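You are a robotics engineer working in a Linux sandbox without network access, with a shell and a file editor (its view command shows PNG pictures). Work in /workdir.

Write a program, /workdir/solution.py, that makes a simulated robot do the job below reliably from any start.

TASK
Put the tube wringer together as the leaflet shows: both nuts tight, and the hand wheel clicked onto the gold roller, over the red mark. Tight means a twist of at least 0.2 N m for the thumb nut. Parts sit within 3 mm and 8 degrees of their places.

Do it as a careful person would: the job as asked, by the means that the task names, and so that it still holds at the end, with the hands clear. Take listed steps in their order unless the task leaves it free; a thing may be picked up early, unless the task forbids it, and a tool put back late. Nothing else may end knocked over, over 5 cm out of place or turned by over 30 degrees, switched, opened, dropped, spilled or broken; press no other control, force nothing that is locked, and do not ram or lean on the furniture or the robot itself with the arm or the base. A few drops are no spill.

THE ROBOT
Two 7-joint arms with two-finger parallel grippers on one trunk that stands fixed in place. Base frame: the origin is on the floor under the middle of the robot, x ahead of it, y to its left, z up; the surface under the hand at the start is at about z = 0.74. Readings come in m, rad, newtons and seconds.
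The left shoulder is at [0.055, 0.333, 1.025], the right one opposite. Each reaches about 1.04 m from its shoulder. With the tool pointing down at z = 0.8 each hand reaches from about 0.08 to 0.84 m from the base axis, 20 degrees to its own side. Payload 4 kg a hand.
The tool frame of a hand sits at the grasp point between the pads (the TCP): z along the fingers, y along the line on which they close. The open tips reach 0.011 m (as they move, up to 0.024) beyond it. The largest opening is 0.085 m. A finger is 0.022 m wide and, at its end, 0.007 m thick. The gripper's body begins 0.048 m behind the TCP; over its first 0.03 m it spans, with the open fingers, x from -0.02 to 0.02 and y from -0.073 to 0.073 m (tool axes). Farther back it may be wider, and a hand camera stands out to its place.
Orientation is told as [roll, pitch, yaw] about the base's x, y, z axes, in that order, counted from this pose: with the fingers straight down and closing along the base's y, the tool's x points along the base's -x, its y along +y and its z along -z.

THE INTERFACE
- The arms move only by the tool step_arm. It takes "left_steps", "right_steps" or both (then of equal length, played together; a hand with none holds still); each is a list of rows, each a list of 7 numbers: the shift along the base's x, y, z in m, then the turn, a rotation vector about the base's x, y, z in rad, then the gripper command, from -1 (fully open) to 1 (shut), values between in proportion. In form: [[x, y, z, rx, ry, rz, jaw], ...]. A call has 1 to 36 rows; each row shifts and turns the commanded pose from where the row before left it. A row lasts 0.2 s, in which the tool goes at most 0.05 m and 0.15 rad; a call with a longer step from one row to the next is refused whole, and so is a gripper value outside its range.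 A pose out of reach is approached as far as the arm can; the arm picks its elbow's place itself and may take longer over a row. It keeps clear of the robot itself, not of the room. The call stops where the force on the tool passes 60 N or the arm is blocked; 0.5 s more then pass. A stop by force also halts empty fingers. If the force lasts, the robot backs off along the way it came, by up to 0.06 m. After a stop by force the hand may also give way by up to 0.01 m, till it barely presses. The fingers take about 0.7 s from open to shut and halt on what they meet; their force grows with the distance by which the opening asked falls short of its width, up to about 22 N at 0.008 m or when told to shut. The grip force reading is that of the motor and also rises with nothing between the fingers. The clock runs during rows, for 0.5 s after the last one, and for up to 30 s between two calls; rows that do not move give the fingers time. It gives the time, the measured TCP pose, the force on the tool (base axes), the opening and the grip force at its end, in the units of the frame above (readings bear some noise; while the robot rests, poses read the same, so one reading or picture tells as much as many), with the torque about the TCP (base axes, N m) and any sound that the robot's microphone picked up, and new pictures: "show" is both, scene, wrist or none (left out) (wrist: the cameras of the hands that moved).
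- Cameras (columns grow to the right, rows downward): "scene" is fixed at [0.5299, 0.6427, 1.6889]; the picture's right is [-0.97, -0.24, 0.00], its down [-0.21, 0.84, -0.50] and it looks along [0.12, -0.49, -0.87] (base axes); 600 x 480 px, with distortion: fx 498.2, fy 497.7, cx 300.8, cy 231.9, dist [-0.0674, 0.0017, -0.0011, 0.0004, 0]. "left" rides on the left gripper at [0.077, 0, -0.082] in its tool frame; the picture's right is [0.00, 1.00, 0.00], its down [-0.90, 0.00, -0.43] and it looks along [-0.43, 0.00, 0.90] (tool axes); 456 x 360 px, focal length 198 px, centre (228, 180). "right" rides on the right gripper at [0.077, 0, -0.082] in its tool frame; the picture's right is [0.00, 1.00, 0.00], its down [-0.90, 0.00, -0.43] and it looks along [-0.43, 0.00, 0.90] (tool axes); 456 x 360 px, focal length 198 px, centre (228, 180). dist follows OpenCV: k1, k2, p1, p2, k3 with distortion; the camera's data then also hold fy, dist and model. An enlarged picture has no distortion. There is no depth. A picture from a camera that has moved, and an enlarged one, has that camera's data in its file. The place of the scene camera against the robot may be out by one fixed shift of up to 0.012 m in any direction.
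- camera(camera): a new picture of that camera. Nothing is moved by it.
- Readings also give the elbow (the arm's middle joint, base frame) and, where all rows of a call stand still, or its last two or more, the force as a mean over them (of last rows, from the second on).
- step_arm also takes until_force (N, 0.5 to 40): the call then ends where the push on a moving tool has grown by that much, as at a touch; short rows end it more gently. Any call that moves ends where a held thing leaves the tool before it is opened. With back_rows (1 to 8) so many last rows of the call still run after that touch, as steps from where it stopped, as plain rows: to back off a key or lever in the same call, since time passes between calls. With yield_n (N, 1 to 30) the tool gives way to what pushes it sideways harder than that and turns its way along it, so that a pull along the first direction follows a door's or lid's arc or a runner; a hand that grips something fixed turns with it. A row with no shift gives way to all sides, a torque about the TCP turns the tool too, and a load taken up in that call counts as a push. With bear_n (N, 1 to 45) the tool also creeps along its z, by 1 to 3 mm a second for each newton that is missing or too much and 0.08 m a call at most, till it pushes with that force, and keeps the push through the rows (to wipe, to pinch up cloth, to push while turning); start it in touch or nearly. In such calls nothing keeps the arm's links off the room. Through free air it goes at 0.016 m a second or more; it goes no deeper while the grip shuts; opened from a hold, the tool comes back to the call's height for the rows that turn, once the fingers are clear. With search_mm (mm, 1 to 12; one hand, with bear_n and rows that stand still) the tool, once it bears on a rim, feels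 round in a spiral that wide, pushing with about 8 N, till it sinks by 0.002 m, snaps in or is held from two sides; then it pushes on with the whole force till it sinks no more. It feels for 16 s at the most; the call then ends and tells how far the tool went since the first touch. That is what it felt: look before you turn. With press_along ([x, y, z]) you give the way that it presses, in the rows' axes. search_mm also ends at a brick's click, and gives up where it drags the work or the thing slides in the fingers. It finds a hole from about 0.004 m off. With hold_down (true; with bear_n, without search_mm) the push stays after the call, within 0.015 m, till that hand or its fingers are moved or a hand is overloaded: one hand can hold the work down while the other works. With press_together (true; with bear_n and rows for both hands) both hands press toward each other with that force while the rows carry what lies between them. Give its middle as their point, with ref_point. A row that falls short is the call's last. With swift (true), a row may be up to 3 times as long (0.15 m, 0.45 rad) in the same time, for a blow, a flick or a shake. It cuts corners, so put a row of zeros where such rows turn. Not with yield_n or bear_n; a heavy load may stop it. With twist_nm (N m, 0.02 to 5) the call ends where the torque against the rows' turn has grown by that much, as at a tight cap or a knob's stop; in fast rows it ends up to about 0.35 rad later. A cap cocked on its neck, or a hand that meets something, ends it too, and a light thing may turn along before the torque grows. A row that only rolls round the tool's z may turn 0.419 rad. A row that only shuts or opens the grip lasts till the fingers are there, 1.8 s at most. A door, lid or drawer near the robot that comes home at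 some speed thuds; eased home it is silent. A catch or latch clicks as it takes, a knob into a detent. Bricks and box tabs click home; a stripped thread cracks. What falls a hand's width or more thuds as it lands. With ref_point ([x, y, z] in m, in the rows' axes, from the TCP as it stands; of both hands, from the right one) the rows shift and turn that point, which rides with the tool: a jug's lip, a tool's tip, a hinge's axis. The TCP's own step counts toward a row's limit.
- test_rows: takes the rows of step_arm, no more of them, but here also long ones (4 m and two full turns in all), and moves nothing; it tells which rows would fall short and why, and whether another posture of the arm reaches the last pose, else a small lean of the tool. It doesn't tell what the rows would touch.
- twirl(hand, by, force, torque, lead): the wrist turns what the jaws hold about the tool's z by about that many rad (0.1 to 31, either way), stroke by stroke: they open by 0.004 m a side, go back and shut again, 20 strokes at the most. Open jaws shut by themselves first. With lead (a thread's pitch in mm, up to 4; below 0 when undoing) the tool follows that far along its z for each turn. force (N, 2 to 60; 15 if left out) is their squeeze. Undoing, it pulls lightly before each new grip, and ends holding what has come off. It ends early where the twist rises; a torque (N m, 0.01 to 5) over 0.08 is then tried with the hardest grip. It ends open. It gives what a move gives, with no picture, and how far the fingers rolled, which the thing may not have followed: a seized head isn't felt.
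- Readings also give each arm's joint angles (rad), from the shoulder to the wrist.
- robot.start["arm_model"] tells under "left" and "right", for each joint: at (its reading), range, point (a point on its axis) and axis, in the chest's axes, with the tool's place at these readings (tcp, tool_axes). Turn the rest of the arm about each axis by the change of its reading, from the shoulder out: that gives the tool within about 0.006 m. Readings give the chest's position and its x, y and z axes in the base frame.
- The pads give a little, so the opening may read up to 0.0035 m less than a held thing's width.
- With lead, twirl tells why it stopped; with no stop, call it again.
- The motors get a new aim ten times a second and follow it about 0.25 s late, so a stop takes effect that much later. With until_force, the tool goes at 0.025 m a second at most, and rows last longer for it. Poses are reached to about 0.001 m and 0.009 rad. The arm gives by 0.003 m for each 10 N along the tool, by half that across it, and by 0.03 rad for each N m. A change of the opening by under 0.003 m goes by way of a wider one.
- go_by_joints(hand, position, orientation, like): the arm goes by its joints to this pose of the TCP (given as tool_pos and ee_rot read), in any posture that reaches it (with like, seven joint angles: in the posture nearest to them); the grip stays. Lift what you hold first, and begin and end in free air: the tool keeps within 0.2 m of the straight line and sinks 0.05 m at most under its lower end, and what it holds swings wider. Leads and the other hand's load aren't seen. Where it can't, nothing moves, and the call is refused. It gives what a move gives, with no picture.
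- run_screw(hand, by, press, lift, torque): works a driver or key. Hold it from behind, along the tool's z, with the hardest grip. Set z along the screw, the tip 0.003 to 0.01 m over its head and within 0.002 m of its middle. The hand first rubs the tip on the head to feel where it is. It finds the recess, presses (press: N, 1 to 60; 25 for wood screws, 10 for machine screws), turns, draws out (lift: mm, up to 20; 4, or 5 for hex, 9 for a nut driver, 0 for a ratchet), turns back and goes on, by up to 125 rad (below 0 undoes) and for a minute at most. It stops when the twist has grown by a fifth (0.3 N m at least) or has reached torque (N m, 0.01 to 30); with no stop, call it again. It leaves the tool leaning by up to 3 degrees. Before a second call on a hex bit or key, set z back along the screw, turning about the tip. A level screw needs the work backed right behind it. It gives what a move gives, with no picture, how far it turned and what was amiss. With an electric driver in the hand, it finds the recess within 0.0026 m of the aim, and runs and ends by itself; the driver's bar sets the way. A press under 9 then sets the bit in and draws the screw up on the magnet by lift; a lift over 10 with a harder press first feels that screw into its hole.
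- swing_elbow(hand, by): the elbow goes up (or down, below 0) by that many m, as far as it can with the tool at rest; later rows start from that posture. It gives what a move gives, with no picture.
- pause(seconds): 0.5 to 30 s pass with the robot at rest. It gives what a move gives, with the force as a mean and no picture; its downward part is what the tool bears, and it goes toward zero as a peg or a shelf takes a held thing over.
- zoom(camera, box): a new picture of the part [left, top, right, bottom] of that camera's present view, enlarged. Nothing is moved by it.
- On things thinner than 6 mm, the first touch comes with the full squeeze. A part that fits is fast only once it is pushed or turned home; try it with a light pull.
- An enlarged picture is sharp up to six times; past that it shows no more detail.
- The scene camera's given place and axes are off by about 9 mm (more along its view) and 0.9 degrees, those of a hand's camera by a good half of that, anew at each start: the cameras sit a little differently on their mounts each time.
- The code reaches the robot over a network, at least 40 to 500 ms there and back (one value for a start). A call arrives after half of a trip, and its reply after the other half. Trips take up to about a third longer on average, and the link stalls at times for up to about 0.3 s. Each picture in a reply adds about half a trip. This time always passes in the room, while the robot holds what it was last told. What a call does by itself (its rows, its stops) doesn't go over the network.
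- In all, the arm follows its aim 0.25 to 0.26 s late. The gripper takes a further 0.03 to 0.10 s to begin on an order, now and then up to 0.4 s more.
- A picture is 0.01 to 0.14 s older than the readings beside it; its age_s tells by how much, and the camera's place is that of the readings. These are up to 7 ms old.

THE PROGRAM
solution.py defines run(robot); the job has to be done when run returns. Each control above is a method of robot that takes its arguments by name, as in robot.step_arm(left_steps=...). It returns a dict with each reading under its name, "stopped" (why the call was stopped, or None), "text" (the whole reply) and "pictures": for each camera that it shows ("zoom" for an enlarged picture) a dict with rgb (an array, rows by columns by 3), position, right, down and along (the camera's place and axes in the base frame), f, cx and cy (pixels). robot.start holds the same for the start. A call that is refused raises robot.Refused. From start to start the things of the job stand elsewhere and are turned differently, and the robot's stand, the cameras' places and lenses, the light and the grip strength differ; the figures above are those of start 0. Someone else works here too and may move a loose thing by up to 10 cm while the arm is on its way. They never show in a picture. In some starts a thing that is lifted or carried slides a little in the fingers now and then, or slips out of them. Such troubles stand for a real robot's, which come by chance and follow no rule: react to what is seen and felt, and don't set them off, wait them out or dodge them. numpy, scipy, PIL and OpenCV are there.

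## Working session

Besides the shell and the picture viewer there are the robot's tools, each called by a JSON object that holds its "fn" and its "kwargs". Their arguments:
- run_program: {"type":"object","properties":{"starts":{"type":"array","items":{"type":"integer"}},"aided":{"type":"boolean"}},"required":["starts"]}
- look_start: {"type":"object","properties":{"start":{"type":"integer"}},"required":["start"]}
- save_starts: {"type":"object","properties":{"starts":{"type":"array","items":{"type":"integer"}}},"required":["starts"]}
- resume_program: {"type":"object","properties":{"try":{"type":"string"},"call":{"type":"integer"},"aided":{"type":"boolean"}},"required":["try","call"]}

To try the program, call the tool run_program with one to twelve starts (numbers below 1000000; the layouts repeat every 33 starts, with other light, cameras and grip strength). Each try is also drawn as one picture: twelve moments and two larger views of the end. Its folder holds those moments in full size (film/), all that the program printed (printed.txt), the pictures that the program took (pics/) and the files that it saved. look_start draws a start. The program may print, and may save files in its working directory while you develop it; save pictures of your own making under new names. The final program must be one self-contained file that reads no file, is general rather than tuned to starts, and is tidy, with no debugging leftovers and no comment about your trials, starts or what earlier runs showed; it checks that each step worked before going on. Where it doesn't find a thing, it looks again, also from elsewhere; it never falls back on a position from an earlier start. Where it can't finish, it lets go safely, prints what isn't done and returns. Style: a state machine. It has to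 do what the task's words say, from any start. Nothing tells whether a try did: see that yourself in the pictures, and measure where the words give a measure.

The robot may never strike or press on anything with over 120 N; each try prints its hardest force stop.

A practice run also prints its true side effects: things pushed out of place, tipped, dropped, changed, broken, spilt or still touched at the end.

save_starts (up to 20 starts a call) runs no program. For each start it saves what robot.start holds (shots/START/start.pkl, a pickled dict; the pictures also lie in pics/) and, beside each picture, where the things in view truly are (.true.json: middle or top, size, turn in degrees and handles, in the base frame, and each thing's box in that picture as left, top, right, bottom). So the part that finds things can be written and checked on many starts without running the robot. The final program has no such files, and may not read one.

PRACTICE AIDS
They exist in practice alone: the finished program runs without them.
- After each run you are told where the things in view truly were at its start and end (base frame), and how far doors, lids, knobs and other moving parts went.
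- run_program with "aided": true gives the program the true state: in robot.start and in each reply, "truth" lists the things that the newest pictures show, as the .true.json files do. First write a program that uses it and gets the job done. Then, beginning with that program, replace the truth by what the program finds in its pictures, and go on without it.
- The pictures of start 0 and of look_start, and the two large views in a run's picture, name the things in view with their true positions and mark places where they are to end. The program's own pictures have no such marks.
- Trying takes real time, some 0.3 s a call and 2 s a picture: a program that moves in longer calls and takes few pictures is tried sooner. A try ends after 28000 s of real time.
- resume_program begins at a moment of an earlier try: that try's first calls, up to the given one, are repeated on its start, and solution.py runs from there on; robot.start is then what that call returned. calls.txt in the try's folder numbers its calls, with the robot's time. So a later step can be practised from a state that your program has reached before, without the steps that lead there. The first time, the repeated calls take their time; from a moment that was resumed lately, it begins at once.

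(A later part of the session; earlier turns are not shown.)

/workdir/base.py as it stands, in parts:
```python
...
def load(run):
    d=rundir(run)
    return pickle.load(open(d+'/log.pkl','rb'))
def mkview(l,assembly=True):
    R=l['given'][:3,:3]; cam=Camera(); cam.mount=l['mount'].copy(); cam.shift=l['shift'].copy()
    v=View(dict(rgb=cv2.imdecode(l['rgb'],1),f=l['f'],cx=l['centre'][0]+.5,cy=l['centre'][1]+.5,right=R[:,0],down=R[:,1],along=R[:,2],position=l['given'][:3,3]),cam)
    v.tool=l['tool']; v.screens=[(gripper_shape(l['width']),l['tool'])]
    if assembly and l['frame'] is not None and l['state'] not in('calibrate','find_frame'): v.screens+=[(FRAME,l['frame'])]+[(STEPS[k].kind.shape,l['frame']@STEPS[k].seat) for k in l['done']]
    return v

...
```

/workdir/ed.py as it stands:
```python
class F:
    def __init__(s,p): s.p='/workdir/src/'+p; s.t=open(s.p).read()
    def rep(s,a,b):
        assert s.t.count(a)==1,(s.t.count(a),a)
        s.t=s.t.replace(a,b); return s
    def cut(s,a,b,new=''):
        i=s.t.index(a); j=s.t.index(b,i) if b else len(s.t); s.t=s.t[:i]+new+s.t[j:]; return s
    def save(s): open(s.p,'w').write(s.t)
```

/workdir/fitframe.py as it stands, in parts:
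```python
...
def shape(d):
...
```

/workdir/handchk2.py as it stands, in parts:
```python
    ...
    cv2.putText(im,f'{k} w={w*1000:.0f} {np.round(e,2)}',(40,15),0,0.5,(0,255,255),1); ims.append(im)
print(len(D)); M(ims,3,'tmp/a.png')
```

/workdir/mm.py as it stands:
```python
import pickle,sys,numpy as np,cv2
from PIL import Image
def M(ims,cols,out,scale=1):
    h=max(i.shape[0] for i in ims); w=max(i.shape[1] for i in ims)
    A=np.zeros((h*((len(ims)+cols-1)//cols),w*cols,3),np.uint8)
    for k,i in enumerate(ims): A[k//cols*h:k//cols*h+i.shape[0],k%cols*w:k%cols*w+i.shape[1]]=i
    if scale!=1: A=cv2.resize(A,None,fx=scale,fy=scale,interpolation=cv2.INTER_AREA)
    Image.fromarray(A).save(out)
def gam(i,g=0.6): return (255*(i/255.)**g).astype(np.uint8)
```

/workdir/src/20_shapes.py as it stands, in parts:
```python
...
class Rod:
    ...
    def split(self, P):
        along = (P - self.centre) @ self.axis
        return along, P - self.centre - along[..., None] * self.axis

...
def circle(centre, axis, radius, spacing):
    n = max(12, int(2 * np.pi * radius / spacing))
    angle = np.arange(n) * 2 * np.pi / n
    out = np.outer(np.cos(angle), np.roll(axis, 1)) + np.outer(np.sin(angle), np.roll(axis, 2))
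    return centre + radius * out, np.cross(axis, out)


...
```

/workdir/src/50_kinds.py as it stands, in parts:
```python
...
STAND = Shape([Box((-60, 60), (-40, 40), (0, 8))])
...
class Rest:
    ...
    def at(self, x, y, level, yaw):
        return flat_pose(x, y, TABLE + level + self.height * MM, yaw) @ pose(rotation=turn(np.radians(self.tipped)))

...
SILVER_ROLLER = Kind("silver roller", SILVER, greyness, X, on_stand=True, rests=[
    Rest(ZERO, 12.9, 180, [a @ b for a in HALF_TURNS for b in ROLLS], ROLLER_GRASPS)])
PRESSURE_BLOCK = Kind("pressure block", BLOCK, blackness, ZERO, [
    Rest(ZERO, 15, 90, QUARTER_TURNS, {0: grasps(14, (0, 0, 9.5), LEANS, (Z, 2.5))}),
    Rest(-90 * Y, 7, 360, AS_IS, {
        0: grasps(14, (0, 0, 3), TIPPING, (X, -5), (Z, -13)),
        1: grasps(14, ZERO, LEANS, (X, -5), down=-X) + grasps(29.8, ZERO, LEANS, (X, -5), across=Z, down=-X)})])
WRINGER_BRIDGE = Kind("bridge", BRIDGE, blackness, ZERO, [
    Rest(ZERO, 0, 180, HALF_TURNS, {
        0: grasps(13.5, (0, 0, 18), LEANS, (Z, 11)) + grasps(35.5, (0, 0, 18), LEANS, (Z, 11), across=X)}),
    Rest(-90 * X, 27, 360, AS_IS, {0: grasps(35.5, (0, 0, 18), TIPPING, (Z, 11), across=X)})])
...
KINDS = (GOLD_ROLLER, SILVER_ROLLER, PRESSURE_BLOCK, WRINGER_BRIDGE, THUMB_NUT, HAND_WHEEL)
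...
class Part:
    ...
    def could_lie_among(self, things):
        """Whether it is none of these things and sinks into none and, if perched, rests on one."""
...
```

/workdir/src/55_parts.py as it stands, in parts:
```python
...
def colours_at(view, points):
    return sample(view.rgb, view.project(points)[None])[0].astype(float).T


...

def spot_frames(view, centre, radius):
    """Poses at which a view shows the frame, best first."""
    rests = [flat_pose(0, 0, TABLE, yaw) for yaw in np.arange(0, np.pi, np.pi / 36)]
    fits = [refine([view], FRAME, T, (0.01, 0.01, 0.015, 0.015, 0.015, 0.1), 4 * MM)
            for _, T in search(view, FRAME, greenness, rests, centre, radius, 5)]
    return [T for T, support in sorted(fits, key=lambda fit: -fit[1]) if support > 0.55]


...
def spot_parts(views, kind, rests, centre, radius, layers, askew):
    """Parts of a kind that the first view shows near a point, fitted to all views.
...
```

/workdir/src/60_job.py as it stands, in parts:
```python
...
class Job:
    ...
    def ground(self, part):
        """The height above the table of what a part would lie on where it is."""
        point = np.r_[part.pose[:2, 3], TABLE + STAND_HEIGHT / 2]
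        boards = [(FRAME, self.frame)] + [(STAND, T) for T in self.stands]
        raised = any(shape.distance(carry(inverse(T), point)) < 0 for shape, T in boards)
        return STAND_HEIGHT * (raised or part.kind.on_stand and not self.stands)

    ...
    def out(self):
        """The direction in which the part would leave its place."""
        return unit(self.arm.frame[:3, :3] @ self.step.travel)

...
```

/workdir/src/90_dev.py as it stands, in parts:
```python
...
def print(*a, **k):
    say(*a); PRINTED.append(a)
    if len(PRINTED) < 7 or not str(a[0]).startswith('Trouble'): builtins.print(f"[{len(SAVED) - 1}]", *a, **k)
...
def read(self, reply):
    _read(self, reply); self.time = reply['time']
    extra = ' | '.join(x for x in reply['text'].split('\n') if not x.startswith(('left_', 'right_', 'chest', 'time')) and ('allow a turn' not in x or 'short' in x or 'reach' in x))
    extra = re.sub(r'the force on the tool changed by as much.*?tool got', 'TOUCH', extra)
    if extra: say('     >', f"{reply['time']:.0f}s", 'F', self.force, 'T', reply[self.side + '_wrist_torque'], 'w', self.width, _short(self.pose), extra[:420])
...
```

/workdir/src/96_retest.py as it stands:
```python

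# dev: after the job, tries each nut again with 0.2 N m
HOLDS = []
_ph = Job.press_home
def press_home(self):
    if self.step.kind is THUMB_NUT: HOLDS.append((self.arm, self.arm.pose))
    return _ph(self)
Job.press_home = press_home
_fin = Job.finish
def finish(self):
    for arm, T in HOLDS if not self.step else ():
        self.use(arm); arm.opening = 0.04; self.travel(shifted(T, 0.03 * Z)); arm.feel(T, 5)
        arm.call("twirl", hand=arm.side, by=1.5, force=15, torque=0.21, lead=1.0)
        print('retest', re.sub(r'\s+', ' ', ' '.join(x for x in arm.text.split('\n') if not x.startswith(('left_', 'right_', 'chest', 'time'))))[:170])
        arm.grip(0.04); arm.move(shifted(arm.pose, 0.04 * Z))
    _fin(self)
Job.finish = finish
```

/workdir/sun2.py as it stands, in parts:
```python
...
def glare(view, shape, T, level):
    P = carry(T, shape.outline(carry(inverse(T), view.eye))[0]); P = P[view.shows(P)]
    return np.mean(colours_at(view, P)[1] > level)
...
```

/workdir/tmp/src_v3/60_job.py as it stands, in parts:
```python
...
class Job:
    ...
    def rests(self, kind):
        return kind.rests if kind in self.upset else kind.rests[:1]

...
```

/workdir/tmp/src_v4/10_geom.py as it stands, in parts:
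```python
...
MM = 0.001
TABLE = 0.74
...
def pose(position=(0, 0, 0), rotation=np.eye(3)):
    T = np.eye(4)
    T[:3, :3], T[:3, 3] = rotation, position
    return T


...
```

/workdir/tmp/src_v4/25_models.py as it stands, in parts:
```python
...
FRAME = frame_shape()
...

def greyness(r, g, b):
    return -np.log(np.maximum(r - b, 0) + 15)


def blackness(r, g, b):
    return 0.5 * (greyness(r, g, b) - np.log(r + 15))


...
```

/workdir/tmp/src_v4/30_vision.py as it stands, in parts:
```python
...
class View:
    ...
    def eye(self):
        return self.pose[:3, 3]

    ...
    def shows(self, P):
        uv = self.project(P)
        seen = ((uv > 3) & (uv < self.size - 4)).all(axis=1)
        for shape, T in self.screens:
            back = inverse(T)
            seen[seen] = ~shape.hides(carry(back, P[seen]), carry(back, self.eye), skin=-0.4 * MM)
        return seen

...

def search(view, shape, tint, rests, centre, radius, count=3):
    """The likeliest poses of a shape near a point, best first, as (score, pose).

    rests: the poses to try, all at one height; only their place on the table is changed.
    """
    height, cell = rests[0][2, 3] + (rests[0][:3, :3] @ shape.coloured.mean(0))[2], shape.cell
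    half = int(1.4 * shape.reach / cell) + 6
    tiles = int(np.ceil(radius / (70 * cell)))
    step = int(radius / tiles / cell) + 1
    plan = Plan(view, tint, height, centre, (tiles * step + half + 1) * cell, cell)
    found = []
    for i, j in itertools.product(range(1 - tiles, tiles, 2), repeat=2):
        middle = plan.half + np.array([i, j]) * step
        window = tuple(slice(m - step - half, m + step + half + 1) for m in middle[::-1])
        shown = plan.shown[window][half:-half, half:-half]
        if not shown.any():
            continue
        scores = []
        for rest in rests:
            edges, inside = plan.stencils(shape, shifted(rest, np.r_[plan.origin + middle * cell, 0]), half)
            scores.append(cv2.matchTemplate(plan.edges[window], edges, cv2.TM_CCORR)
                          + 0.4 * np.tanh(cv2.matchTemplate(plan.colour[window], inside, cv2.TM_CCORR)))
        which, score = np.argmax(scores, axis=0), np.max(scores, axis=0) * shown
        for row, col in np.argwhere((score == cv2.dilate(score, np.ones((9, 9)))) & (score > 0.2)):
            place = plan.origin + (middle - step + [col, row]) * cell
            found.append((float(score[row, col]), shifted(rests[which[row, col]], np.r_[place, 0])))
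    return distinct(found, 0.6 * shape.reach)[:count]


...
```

```bash
cd /workdir && export OMP_NUM_THREADS=1 OPENBLAS_NUM_THREADS=1 && cat > sun3.py <<'E'
from base import *
import multiprocessing as mp
cv2.setNumThreads(1)
def mk(a,lo,hi):
    return lambda r,g,b: blackness(r,g,b)-a*np.clip((g-lo)/(hi-lo),0,1)
TINTS=[blackness,mk(0.8,235,250),mk(1.5,235,250),mk(1.5,225,255),mk(2.5,235,255)]
K=PRESSURE_BLOCK
def one(a):
    run,i=a
    l=load(run)[i]; v=mkview(l); out=[]
    if (v.rgb[...,1]>225).mean()<0.03: return None
    mid=np.array(v.size)/2; ray=v.pose[:3,:3]@np.r_[(mid-v.centre)/v.f,1]; target=v.eye+ray*(TABLE+0.01-v.eye[2])/ray[2]
    rad=0.2 if l['state']=='survey' else 0.03
    true=[]
    for t in l['truth']:
        if K.name in t['name'] and 0.753<t['centre'][2]<0.757 and np.abs(t['centre'][:2]-target[:2]).max()<rad:
            ring=circle(np.r_[t['centre'][:2],TABLE],Z,0.018,0.003)[0]; ring=ring[v.shows(ring)]
            if len(ring)>25 and (colours_at(v,ring)[1]>215).mean()>0.2: true.append(t)
    if not true: return None
    alltrue=[t for t in l['truth'] if K.name in t['name']]
    for tint in TINTS:
        K.tint=tint
        P=spot_parts([v],K,K.rests[:1],target,rad,[(0,)],False)
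        sc=[max([p.score for p in P if np.linalg.norm(t['centre'][:2]-p.pose[:2,3])<0.005] or [0]) for t in true]
        gh=max([p.score for p in P if all(np.linalg.norm(t['centre'][:2]-p.pose[:2,3])>0.005 for t in alltrue) and p.could_lie_among(v.screens[1:])] or [0])
        out.append('/'.join('%.2f'%s for s in sc)+' (%.2f)'%gh)
    return f"{run}:{i} {l['state'][:4]} "+' | '.join(out)
jobs=[(r,i) for r in ('18:75','14:16') for i,l in enumerate(load(r)) if l['state'] in('survey','approach') and l['truth']]
with mp.Pool(2) as P:
    for r in P.imap(one,jobs):
        if r: print(r)
E
time python3 sun3.py | cut -c1-150
```

```text
18:75:6 surv 0.00 (0.41) | 0.00 (0.53) | 0.00 (0.53) | 0.00 (0.54) | 0.00 (0.57)
18:75:7 surv 0.00 (0.64) | 0.00 (0.64) | 0.00 (0.64) | 0.00 (0.64) | 0.00 (0.69)
18:75:29 surv 0.00 (0.56) | 0.00 (0.56) | 0.00 (0.56) | 0.00 (0.56) | 0.49 (0.56)
18:75:30 surv 0.00 (0.45) | 0.00 (0.45) | 0.00 (0.43) | 0.00 (0.45) | 0.00 (0.53)
18:75:42 surv 0.54 (0.38) | 0.57 (0.40) | 0.00 (0.47) | 0.00 (0.46) | 0.00 (0.50)
18:75:48 appr 0.39 (0.41) | 0.45 (0.47) | 0.51 (0.55) | 0.51 (0.55) | 0.58 (0.61)
18:75:49 appr 0.00 (0.35) | 0.57 (0.38) | 0.65 (0.43) | 0.64 (0.43) | 0.73 (0.48)
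18:75:51 surv 0.00 (0.48) | 0.00 (0.48) | 0.00 (0.48) | 0.00 (0.49) | 0.00 (0.48)
18:75:52 surv 0.00 (0.62) | 0.00 (0.62) | 0.00 (0.62) | 0.00 (0.62) | 0.00 (0.67)
18:75:60 appr 0.66 (0.44) | 0.66 (0.44) | 0.66 (0.44) | 0.67 (0.41) | 0.66 (0.44)
18:75:61 appr 0.61 (0.44) | 0.61 (0.45) | 0.61 (0.45) | 0.61 (0.46) | 0.61 (0.45)
18:75:62 appr 0.60 (0.47) | 0.60 (0.47) | 0.60 (0.47) | 0.60 (0.47) | 0.60 (0.47)
18:75:63 appr 0.63 (0.50) | 0.64 (0.50) | 0.65 (0.50) | 0.66 (0.48) | 0.66 (0.50)
14:16:5 surv 0.00 (0.53) | 0.00 (0.61) | 0.64 (0.60) | 0.66 (0.61) | 0.66 (0.61)
14:16:8 surv 0.00/0.00 (0.61) | 0.00/0.00 (0.61) | 0.00/0.00 (0.61) | 0.00/0.00 (0.61) | 0.00/0.00 (0.61)
14:16:9 surv 0.60 (0.42) | 0.69 (0.55) | 0.75 (0.61) | 0.74 (0.60) | 0.78 (0.64)
14:16:20 surv 0.00/0.00 (0.58) | 0.00/0.00 (0.58) | 0.00/0.00 (0.58) | 0.00/0.00 (0.59) | 0.00/0.00 (0.58)
14:16:21 surv 0.59 (0.46) | 0.65 (0.51) | 0.69 (0.53) | 0.70 (0.56) | 0.71 (0.54)
14:16:30 surv 0.00 (0.51) | 0.59 (0.53) | 0.65 (0.51) | 0.62 (0.52) | 0.71 (0.57)
14:16:31 surv 0.00/0.64 (0.59) | 0.00/0.79 (0.68) | 0.72/0.84 (0.74) | 0.72/0.84 (0.73) | 0.76/0.87 (0.78)
14:16:36 surv 0.60 (0.42) | 0.69 (0.47) | 0.74 (0.46) | 0.73 (0.46) | 0.76 (0.49)
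14:16:37 surv 0.00/0.77 (0.54) | 0.00/0.77 (0.54) | 0.00/0.77 (0.54) | 0.00/0.77 (0.54) | 0.00/0.77 (0.54)
14:16:40 surv 0.00 (0.55) | 0.63 (0.56) | 0.67 (0.59) | 0.66 (0.59) | 0.69 (0.61)
14:16:42 surv 0.58 (0.49) | 0.63 (0.50) | 0.66 (0.52) | 0.69 (0.52) | 0.68 (0.54)
14:16:43 surv 0.00/0.00 (0.59) | 0.00/0.00 (0.59) | 0.00/0.00 (0.53) | 0.00/0.00 (0.53) | 0.00/0.00 (0.53)
14:16:48 surv 0.56 (0.52) | 0.64 (0.53) | 0.69 (0.47) | 0.69 (0.55) | 0.72 (0.57)
14:16:49 surv 0.00/0.63 (0.53) | 0.72/0.66 (0.54) | 0.76/0.77 (0.68) | 0.77/0.77 (0.70) | 0.79/0.78 (0.70)
14:16:56 surv 0.55 (0.40) | 0.64 (0.44) | 0.70 (0.48) | 0.69 (0.49) | 0.76 (0.53)
14:16:57 surv 0.00/0.00 (0.64) | 0.00/0.79 (0.66) | 0.70/0.83 (0.72) | 0.70/0.83 (0.71) | 0.74/0.86 (0.75)
14:16:60 surv 0.64 (0.57) | 0.67 (0.57) | 0.69 (0.57) | 0.70 (0.59) | 0.71 (0.58)
real	0m57.295s
user	1m44.978s
sys	0m3.418s
```

```bash
cd /workdir && cat > appr2.py <<'E'
import glob,re,sys
import numpy as np
for run in sys.argv[1:]:
  for d in sorted(glob.glob('runs/%03d_start*'%int(run))):
    L=open(d+'/dev.txt').read().split('\n'); out=[]
    for i,l in enumerate(L[:-1]):
        m=re.match(r'\[\d+\] choose \S+ \S+ (.*?)/(\d) ([\d.]+) \((.*?)\)',l)
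        if m: kind=m[1]; rest=m[2]; far=np.array(eval(m[4])[:3])
        if re.match(r'\[\d+\] approach',l) and 'not where' in L[i+1]:
            m=re.match(r'\s+spot#(\d+) (\d) ([\d.]+) \((.*?)\)',L[i-1])
            if m: out.append(f"{kind[:5]}{rest}{m[2]} {m[3]} {np.linalg.norm(np.array(eval(m[4])[:3])-far)*1000:.0f}mm")
    if out: print(d[5:],'; '.join(out))
E
python3 appr2.py 14 15 16 18
```

```text
014_start3 silve00 0.45 16mm
014_start4 press00 0.50 8mm; press00 0.37 9mm; press00 0.43 14mm; press00 0.37 9mm; press00 0.47 10mm; press00 0.39 5mm; bridg00 0.34 24mm; thumb11 0.34 27mm; thumb00 0.39 2mm; thumb11 0.40 25mm; thumb11 0.18 41mm; thumb11 0.37 23mm; thumb10 0.17 24mm
014_start7 press00 0.48 11mm; press00 0.39 3mm; press11 0.51 21mm; bridg00 0.40 6mm; thumb11 0.49 1mm; thumb11 0.51 0mm; thumb11 0.49 1mm
015_start35 press00 0.44 27mm
015_start38 press00 0.45 21mm
016_start49 thumb11 0.44 21mm; thumb11 0.41 33mm
016_start52 silve00 0.53 25mm; silve00 0.47 33mm; silve00 0.52 18mm; silve00 0.54 2mm
018_start75 press00 0.41 19mm; press00 0.50 8mm; press00 0.45 1mm
```

```bash
cd /workdir && export OMP_NUM_THREADS=1 OPENBLAS_NUM_THREADS=1 && python3 - <<'E'
s=open('sun3.py').read()
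s=s.replace("TINTS=[blackness,mk(0.8,235,250),mk(1.5,235,250),mk(1.5,225,255),mk(2.5,235,255)]","TINTS=[blackness,mk(1.5,235,250),mk(1.5,245,253),mk(2.5,235,255)]\nsearch.__defaults__=(8,)")
s=s.replace("    for tint in TINTS:","    for tint in TINTS:\n        S=search(v,K.shape,tint,[K.rests[0].at(0,0,0,np.pi/2*k/8) for k in range(8)],target,rad,30)\n        rk=[next((f'#{n}:{m:.2f}' for n,(m,T) in enumerate(S) if np.linalg.norm(t['centre'][:2]-T[:2,3])<0.006),'-') for t in true]")
s=s.replace("+' (%.2f)'%gh)","+' (%.2f) '%gh+' '.join(rk))")
open('sun4.py','w').write(s)
E
time python3 sun4.py | cut -c1-170
```

```text
18:75:6 surv 0.00 (0.53) - | 0.00 (0.53) #10:0.36 | 0.57 (0.53) #3:0.44 | 0.60 (0.57) #3:0.49
18:75:7 surv 0.00 (0.64) - | 0.00 (0.64) - | 0.00 (0.64) - | 0.00 (0.69) -
18:75:29 surv 0.00 (0.56) - | 0.00 (0.56) #23:0.38 | 0.00 (0.56) #20:0.38 | 0.49 (0.56) #2:0.49
18:75:30 surv 0.00 (0.45) #26:0.29 | 0.00 (0.49) #10:0.39 | 0.53 (0.47) #3:0.47 | 0.54 (0.53) #3:0.50
18:75:42 surv 0.54 (0.46) #2:0.40 | 0.60 (0.52) #3:0.50 | 0.58 (0.49) #2:0.46 | 0.61 (0.54) #3:0.54
18:75:48 appr 0.39 (0.41) #2:0.35 | 0.51 (0.55) #1:0.59 | 0.52 (0.55) #1:0.61 | 0.58 (0.61) #1:0.73
18:75:49 appr 0.00 (0.35) - | 0.65 (0.43) #0:0.64 | 0.65 (0.42) #0:0.65 | 0.73 (0.48) #0:0.80
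18:75:51 surv 0.00 (0.50) - | 0.55 (0.50) #6:0.36 | 0.00 (0.50) #26:0.25 | 0.57 (0.50) #5:0.39
18:75:52 surv 0.00 (0.62) - | 0.00 (0.62) - | 0.00 (0.62) - | 0.00 (0.67) -
18:75:60 appr 0.66 (0.44) #0:0.64 | 0.66 (0.44) #0:0.64 | 0.66 (0.44) #0:0.64 | 0.66 (0.44) #0:0.64
18:75:61 appr 0.61 (0.44) #0:0.67 | 0.61 (0.45) #0:0.67 | 0.61 (0.44) #0:0.67 | 0.61 (0.45) #0:0.68
18:75:62 appr 0.60 (0.47) #0:0.63 | 0.60 (0.47) #0:0.63 | 0.60 (0.47) #0:0.63 | 0.60 (0.47) #0:0.63
18:75:63 appr 0.63 (0.50) #0:0.54 | 0.65 (0.50) #0:0.58 | 0.63 (0.50) #0:0.54 | 0.66 (0.50) #0:0.60
14:16:5 surv 0.60 (0.61) #5:0.49 | 0.64 (0.61) #1:0.57 | 0.64 (0.61) #1:0.56 | 0.66 (0.61) #1:0.61
14:16:8 surv 0.57/0.00 (0.61) #6:0.49 - | 0.57/0.00 (0.61) #6:0.49 - | 0.57/0.00 (0.61) #6:0.49 - | 0.57/0.00 (0.61) #6:0.49 -
14:16:9 surv 0.60 (0.49) #0:0.53 | 0.75 (0.61) #0:0.83 | 0.74 (0.57) #0:0.81 | 0.78 (0.64) #0:0.89
14:16:20 surv 0.57/0.00 (0.58) #5:0.52 - | 0.58/0.00 (0.58) #5:0.54 - | 0.57/0.00 (0.58) #5:0.52 - | 0.58/0.00 (0.58) #5:0.55 -
14:16:21 surv 0.59 (0.46) #0:0.50 | 0.69 (0.53) #0:0.68 | 0.59 (0.46) #0:0.50 | 0.71 (0.54) #0:0.72
14:16:30 surv 0.51 (0.51) #6:0.38 | 0.65 (0.55) #0:0.67 | 0.67 (0.55) #0:0.69 | 0.71 (0.58) #0:0.78
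14:16:31 surv 0.00/0.64 (0.59) #10:0.46 #0:0.64 | 0.72/0.84 (0.74) #2:0.75 #0:0.88 | 0.72/0.84 (0.73) #2:0.74 #0:0.88 | 0.76/0.87 (0.78) #2:0.82 #0:0.95
14:16:36 surv 0.60 (0.46) #0:0.54 | 0.74 (0.51) #0:0.83 | 0.69 (0.50) #0:0.73 | 0.76 (0.54) #0:0.87
14:16:37 surv 0.61/0.77 (0.59) #5:0.53 #1:0.68 | 0.61/0.77 (0.59) #5:0.53 #1:0.68 | 0.61/0.77 (0.59) #5:0.53 #1:0.68 | 0.61/0.77 (0.59) #5:0.53 #1:0.68
14:16:40 surv 0.57 (0.55) #6:0.46 | 0.67 (0.59) #0:0.66 | 0.65 (0.57) #0:0.63 | 0.69 (0.61) #0:0.72
14:16:42 surv 0.58 (0.49) #0:0.53 | 0.66 (0.52) #0:0.68 | 0.60 (0.51) #0:0.56 | 0.68 (0.54) #0:0.71
14:16:43 surv 0.58/0.00 (0.59) #7:0.50 - | 0.62/0.00 (0.59) #4:0.59 - | 0.59/0.00 (0.59) #7:0.52 - | 0.63/0.00 (0.59) #4:0.61 -
14:16:48 surv 0.56 (0.52) #1:0.45 | 0.69 (0.55) #0:0.72 | 0.68 (0.54) #0:0.70 | 0.72 (0.57) #0:0.79
14:16:49 surv 0.66/0.63 (0.60) #4:0.56 #0:0.64 | 0.76/0.77 (0.68) #0:0.77 #1:0.75 | 0.71/0.64 (0.54) #0:0.67 #1:0.65 | 0.79/0.78 (0.70) #0:0.83 #1:0.78
14:16:56 surv 0.55 (0.41) #2:0.45 | 0.70 (0.56) #0:0.78 | 0.72 (0.56) #0:0.79 | 0.76 (0.59) #0:0.87
14:16:57 surv 0.00/0.00 (0.64) #11:0.46 #1:0.65 | 0.70/0.83 (0.72) #2:0.75 #0:0.89 | 0.69/0.81 (0.67) #1:0.72 #0:0.85 | 0.74/0.86 (0.75) #2:0.82 #0:0.94
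14:16:60 surv 0.64 (0.57) #1:0.54 | 0.69 (0.57) #0:0.63 | 0.68 (0.57) #0:0.61 | 0.71 (0.58) #0:0.67
real	1m30.261s
user	2m49.162s
sys	0m5.143s
```

```bash
cd /workdir && export OMP_NUM_THREADS=1 OPENBLAS_NUM_THREADS=1 && cat > sun5.py <<'E'
from base import *
import multiprocessing as mp
cv2.setNumThreads(1)
def mk(f,a): return lambda r,g,b: f(r,g,b)-a*np.clip((g-235)/20,0,1)
V={PRESSURE_BLOCK:[(blackness,3),(mk(blackness,2.5),5)],WRINGER_BRIDGE:[(blackness,3),(mk(blackness,2.5),5)],SILVER_ROLLER:[(greyness,3),(mk(greyness,2.5),5)]}
def one(run):
    L=load(run); S=[l for l in L if l['state']=='survey'][:6]; out=[]
    things={(t['name'],tuple(t['centre'])):t for l in S for t in l['truth'] if any(k.name in t['name'] for k in KINDS)}.values()
    for K,vs in V.items():
        true=[t for t in things if K.name in t['name']]
        for tint,n in vs:
            K.tint=tint; search.__defaults__=(n,); sc=np.zeros(len(true)); gh=0
            for l in S:
                v=mkview(l); mid=np.array(v.size)/2; ray=v.pose[:3,:3]@np.r_[(mid-v.centre)/v.f,1]; target=v.eye+ray*(TABLE-v.eye[2])/ray[2]
                for p in spot_parts([v],K,K.rests[:1],target,0.2,[(8*MM*K.on_stand,)],False):
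                    d=np.array([np.linalg.norm(t['centre'][:2]-p.pose[:2,3]) for t in true])
                    if d.min()<0.006: sc[d.argmin()]=max(sc[d.argmin()],p.score)
                    elif p.could_lie_among(v.screens[1:]) and all(np.linalg.norm(t['centre'][:2]-p.pose[:2,3])>max(t['size'])/2 for t in things): gh=max(gh,p.score)
            out.append('/'.join('%.2f'%s for s in sc)+'(%.2f)'%gh)
        out.append('|')
    return run+' '+' '.join(out)
with mp.Pool(2) as P:
    for r in P.imap(one,['18:75','14:16','14:10','14:6','15:39','14:0','18:66','18:71','18:73','18:80','18:84','15:45']): print(r)
E
time python3 sun5.py | cut -c1-170
```

```text
18:75 0.00/0.79(0.63) 0.60/0.79(0.68) | 0.80(0.57) 0.84(0.57) | 0.78(0.49) 0.78(0.49) |
14:16 0.60/0.00(0.53) 0.78/0.67(0.64) | 0.73(0.55) 0.73(0.55) | 0.83(0.50) 0.83(0.50) |
14:10 0.79/0.86(0.64) 0.79/0.86(0.60) | 0.92(0.68) 0.92(0.68) | 0.77(0.50) 0.77(0.50) |
14:6 0.92/0.84(0.56) 0.92/0.84(0.60) | 0.89(0.66) 0.89(0.66) | 0.86(0.55) 0.85(0.55) |
15:39 0.82/0.77(0.54) 0.82/0.77(0.54) | 0.82(0.57) 0.82(0.57) | 0.70(0.52) 0.70(0.52) |
14:0 0.87/0.97(0.58) 0.87/0.97(0.59) | 0.90(0.58) 0.90(0.58) | 0.77(0.53) 0.77(0.53) |
18:66 0.75/0.90(0.54) 0.75/0.90(0.58) | 0.82(0.56) 0.82(0.56) | 0.73(0.52) 0.73(0.52) |
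18:71 0.86/0.95(0.57) 0.86/0.95(0.61) | 0.92(0.59) 0.92(0.59) | 0.81(0.53) 0.81(0.53) |
18:73 0.67/0.93(0.61) 0.67/0.93(0.60) | 0.77(0.55) 0.77(0.55) | 0.80(0.56) 0.80(0.56) |
18:80 0.89/0.77(0.59) 0.89/0.77(0.59) | 0.88(0.58) 0.88(0.58) | 0.81(0.48) 0.81(0.48) |
18:84 0.85/0.95(0.70) 0.85/0.95(0.70) | 0.85(0.59) 0.85(0.59) | 0.77(0.53) 0.77(0.53) |
15:45 1.01/0.84(0.64) 1.01/0.84(0.64) | 0.94(0.68) 0.94(0.68) | 0.75(0.50) 0.75(0.50) |
real	4m54.417s
user	9m26.853s
sys	0m5.248s
```

```bash
cd /workdir && cp -r src tmp/src_v5 && python3 - <<'E'
from ed import F
F('25_models.py').rep('''def greyness(r, g, b):
    return -np.log(np.maximum(r - b, 0) + 15)


def blackness(r, g, b):
    return 0.5 * (greyness(r, g, b) - np.log(r + 15))
''','''def glare(g):
    """Wood that the sun has washed out to white must not pass for grey."""
    return 2.5 * np.clip((g - 235) / 20, 0, 1)


def greyness(r, g, b):
    return -np.log(np.maximum(r - b, 0) + 15) - glare(g)


def blackness(r, g, b):
    return 0.5 * (greyness(r, g, b) - np.log(r + 15) - glare(g))
''').save()
F('30_vision.py').rep("centre, radius, count=3):","centre, radius):").rep("0.6 * shape.reach)[:count]","0.6 * shape.reach)[:5]").save()
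F('55_parts.py').rep("rests, centre, radius, 5)]","rests, centre, radius)]").save()
F('60_job.py').rep("        boards = [(FRAME, self.frame)] + [(STAND, T) for T in self.stands]\n","        boards = [(STAND, T) for T in self.stands] + ([(FRAME, self.frame)] if part.kind in self.upset else [])\n").save()
E
./build.sh src/96_retest.py
```

```text
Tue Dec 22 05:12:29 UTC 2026
```

{"fn": "save_starts", "kwargs": {"starts": [99,100,101,102,103,104,105,106,107,108,109,110,111,112,113,114,115,116,117,118]}}

```text
shots/99: start.pkl, pics/000_scene.true.json, pics/000_right.true.json, pics/000_left.true.json
shots/100: start.pkl, pics/000_scene.true.json, pics/000_right.true.json, pics/000_left.true.json
shots/101: start.pkl, pics/000_scene.true.json, pics/000_right.true.json, pics/000_left.true.json
shots/102: start.pkl, pics/000_scene.true.json, pics/000_right.true.json, pics/000_left.true.json
shots/103: start.pkl, pics/000_scene.true.json, pics/000_right.true.json, pics/000_left.true.json
shots/104: start.pkl, pics/000_scene.true.json, pics/000_right.true.json, pics/000_left.true.json
shots/105: start.pkl, pics/000_scene.true.json, pics/000_right.true.json, pics/000_left.true.json
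shots/106: start.pkl, pics/000_scene.true.json, pics/000_right.true.json, pics/000_left.true.json
shots/107: start.pkl, pics/000_scene.true.json, pics/000_right.true.json, pics/000_left.true.json
shots/108: start.pkl, pics/000_scene.true.json, pics/000_right.true.json, pics/000_left.true.json
shots/109: start.pkl, pics/000_scene.true.json, pics/000_right.true.json, pics/000_left.true.json
shots/110: start.pkl, pics/000_scene.true.json, pics/000_right.true.json, pics/000_left.true.json
shots/111: start.pkl, pics/000_scene.true.json, pics/000_right.true.json, pics/000_left.true.json
shots/112: start.pkl, pics/000_scene.true.json, pics/000_right.true.json, pics/000_left.true.json
shots/113: start.pkl, pics/000_scene.true.json, pics/000_right.true.json, pics/000_left.true.json
shots/114: start.pkl, pics/000_scene.true.json, pics/000_right.true.json, pics/000_left.true.json
shots/115: start.pkl, pics/000_scene.true.json, pics/000_right.true.json, pics/000_left.true.json
shots/116: start.pkl, pics/000_scene.true.json, pics/000_right.true.json, pics/000_left.true.json
shots/117: start.pkl, pics/000_scene.true.json, pics/000_right.true.json, pics/000_left.true.json
shots/118: start.pkl, pics/000_scene.true.json, pics/000_right.true.json, pics/000_left.true.json
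```

{"fn": "save_starts", "kwargs": {"starts": [132,133,134,135,136,137,138,139,140,141,142,143,144,145,146,147,148,149,150,151]}}

```text
shots/132: start.pkl, pics/000_scene.true.json, pics/000_right.true.json, pics/000_left.true.json
shots/133: start.pkl, pics/000_scene.true.json, pics/000_right.true.json, pics/000_left.true.json
shots/134: start.pkl, pics/000_scene.true.json, pics/000_right.true.json, pics/000_left.true.json
shots/135: start.pkl, pics/000_scene.true.json, pics/000_right.true.json, pics/000_left.true.json
shots/136: start.pkl, pics/000_scene.true.json, pics/000_right.true.json, pics/000_left.true.json
shots/137: start.pkl, pics/000_scene.true.json, pics/000_right.true.json, pics/000_left.true.json
shots/138: start.pkl, pics/000_scene.true.json, pics/000_right.true.json, pics/000_left.true.json
shots/139: start.pkl, pics/000_scene.true.json, pics/000_right.true.json, pics/000_left.true.json
shots/140: start.pkl, pics/000_scene.true.json, pics/000_right.true.json, pics/000_left.true.json
shots/141: start.pkl, pics/000_scene.true.json, pics/000_right.true.json, pics/000_left.true.json
shots/142: start.pkl, pics/000_scene.true.json, pics/000_right.true.json, pics/000_left.true.json
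shots/143: start.pkl, pics/000_scene.true.json, pics/000_right.true.json, pics/000_left.true.json
shots/144: start.pkl, pics/000_scene.true.json, pics/000_right.true.json, pics/000_left.true.json
shots/145: start.pkl, pics/000_scene.true.json, pics/000_right.true.json, pics/000_left.true.json
shots/146: start.pkl, pics/000_scene.true.json, pics/000_right.true.json, pics/000_left.true.json
shots/147: start.pkl, pics/000_scene.true.json, pics/000_right.true.json, pics/000_left.true.json
shots/148: start.pkl, pics/000_scene.true.json, pics/000_right.true.json, pics/000_left.true.json
shots/149: start.pkl, pics/000_scene.true.json, pics/000_right.true.json, pics/000_left.true.json
shots/150: start.pkl, pics/000_scene.true.json, pics/000_right.true.json, pics/000_left.true.json
shots/151: start.pkl, pics/000_scene.true.json, pics/000_right.true.json, pics/000_left.true.json
```

```bash
cd /workdir && export OMP_NUM_THREADS=1 OPENBLAS_NUM_THREADS=1 && python3 - <<'E'
from base import *
ims=[]
for s in [*range(99,119),*range(132,152)]:
    im=cv2.imread(f'shots/{s}/pics/000_scene.png')[...,::-1]
    im=cv2.resize(np.ascontiguousarray(im),(200,160),interpolation=cv2.INTER_AREA); cv2.putText(im,str(s),(3,14),0,0.5,(0,255,255),2); ims.append(im)
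M(ims,8,'tmp/a.png')
E
```

```text
(no output)
```

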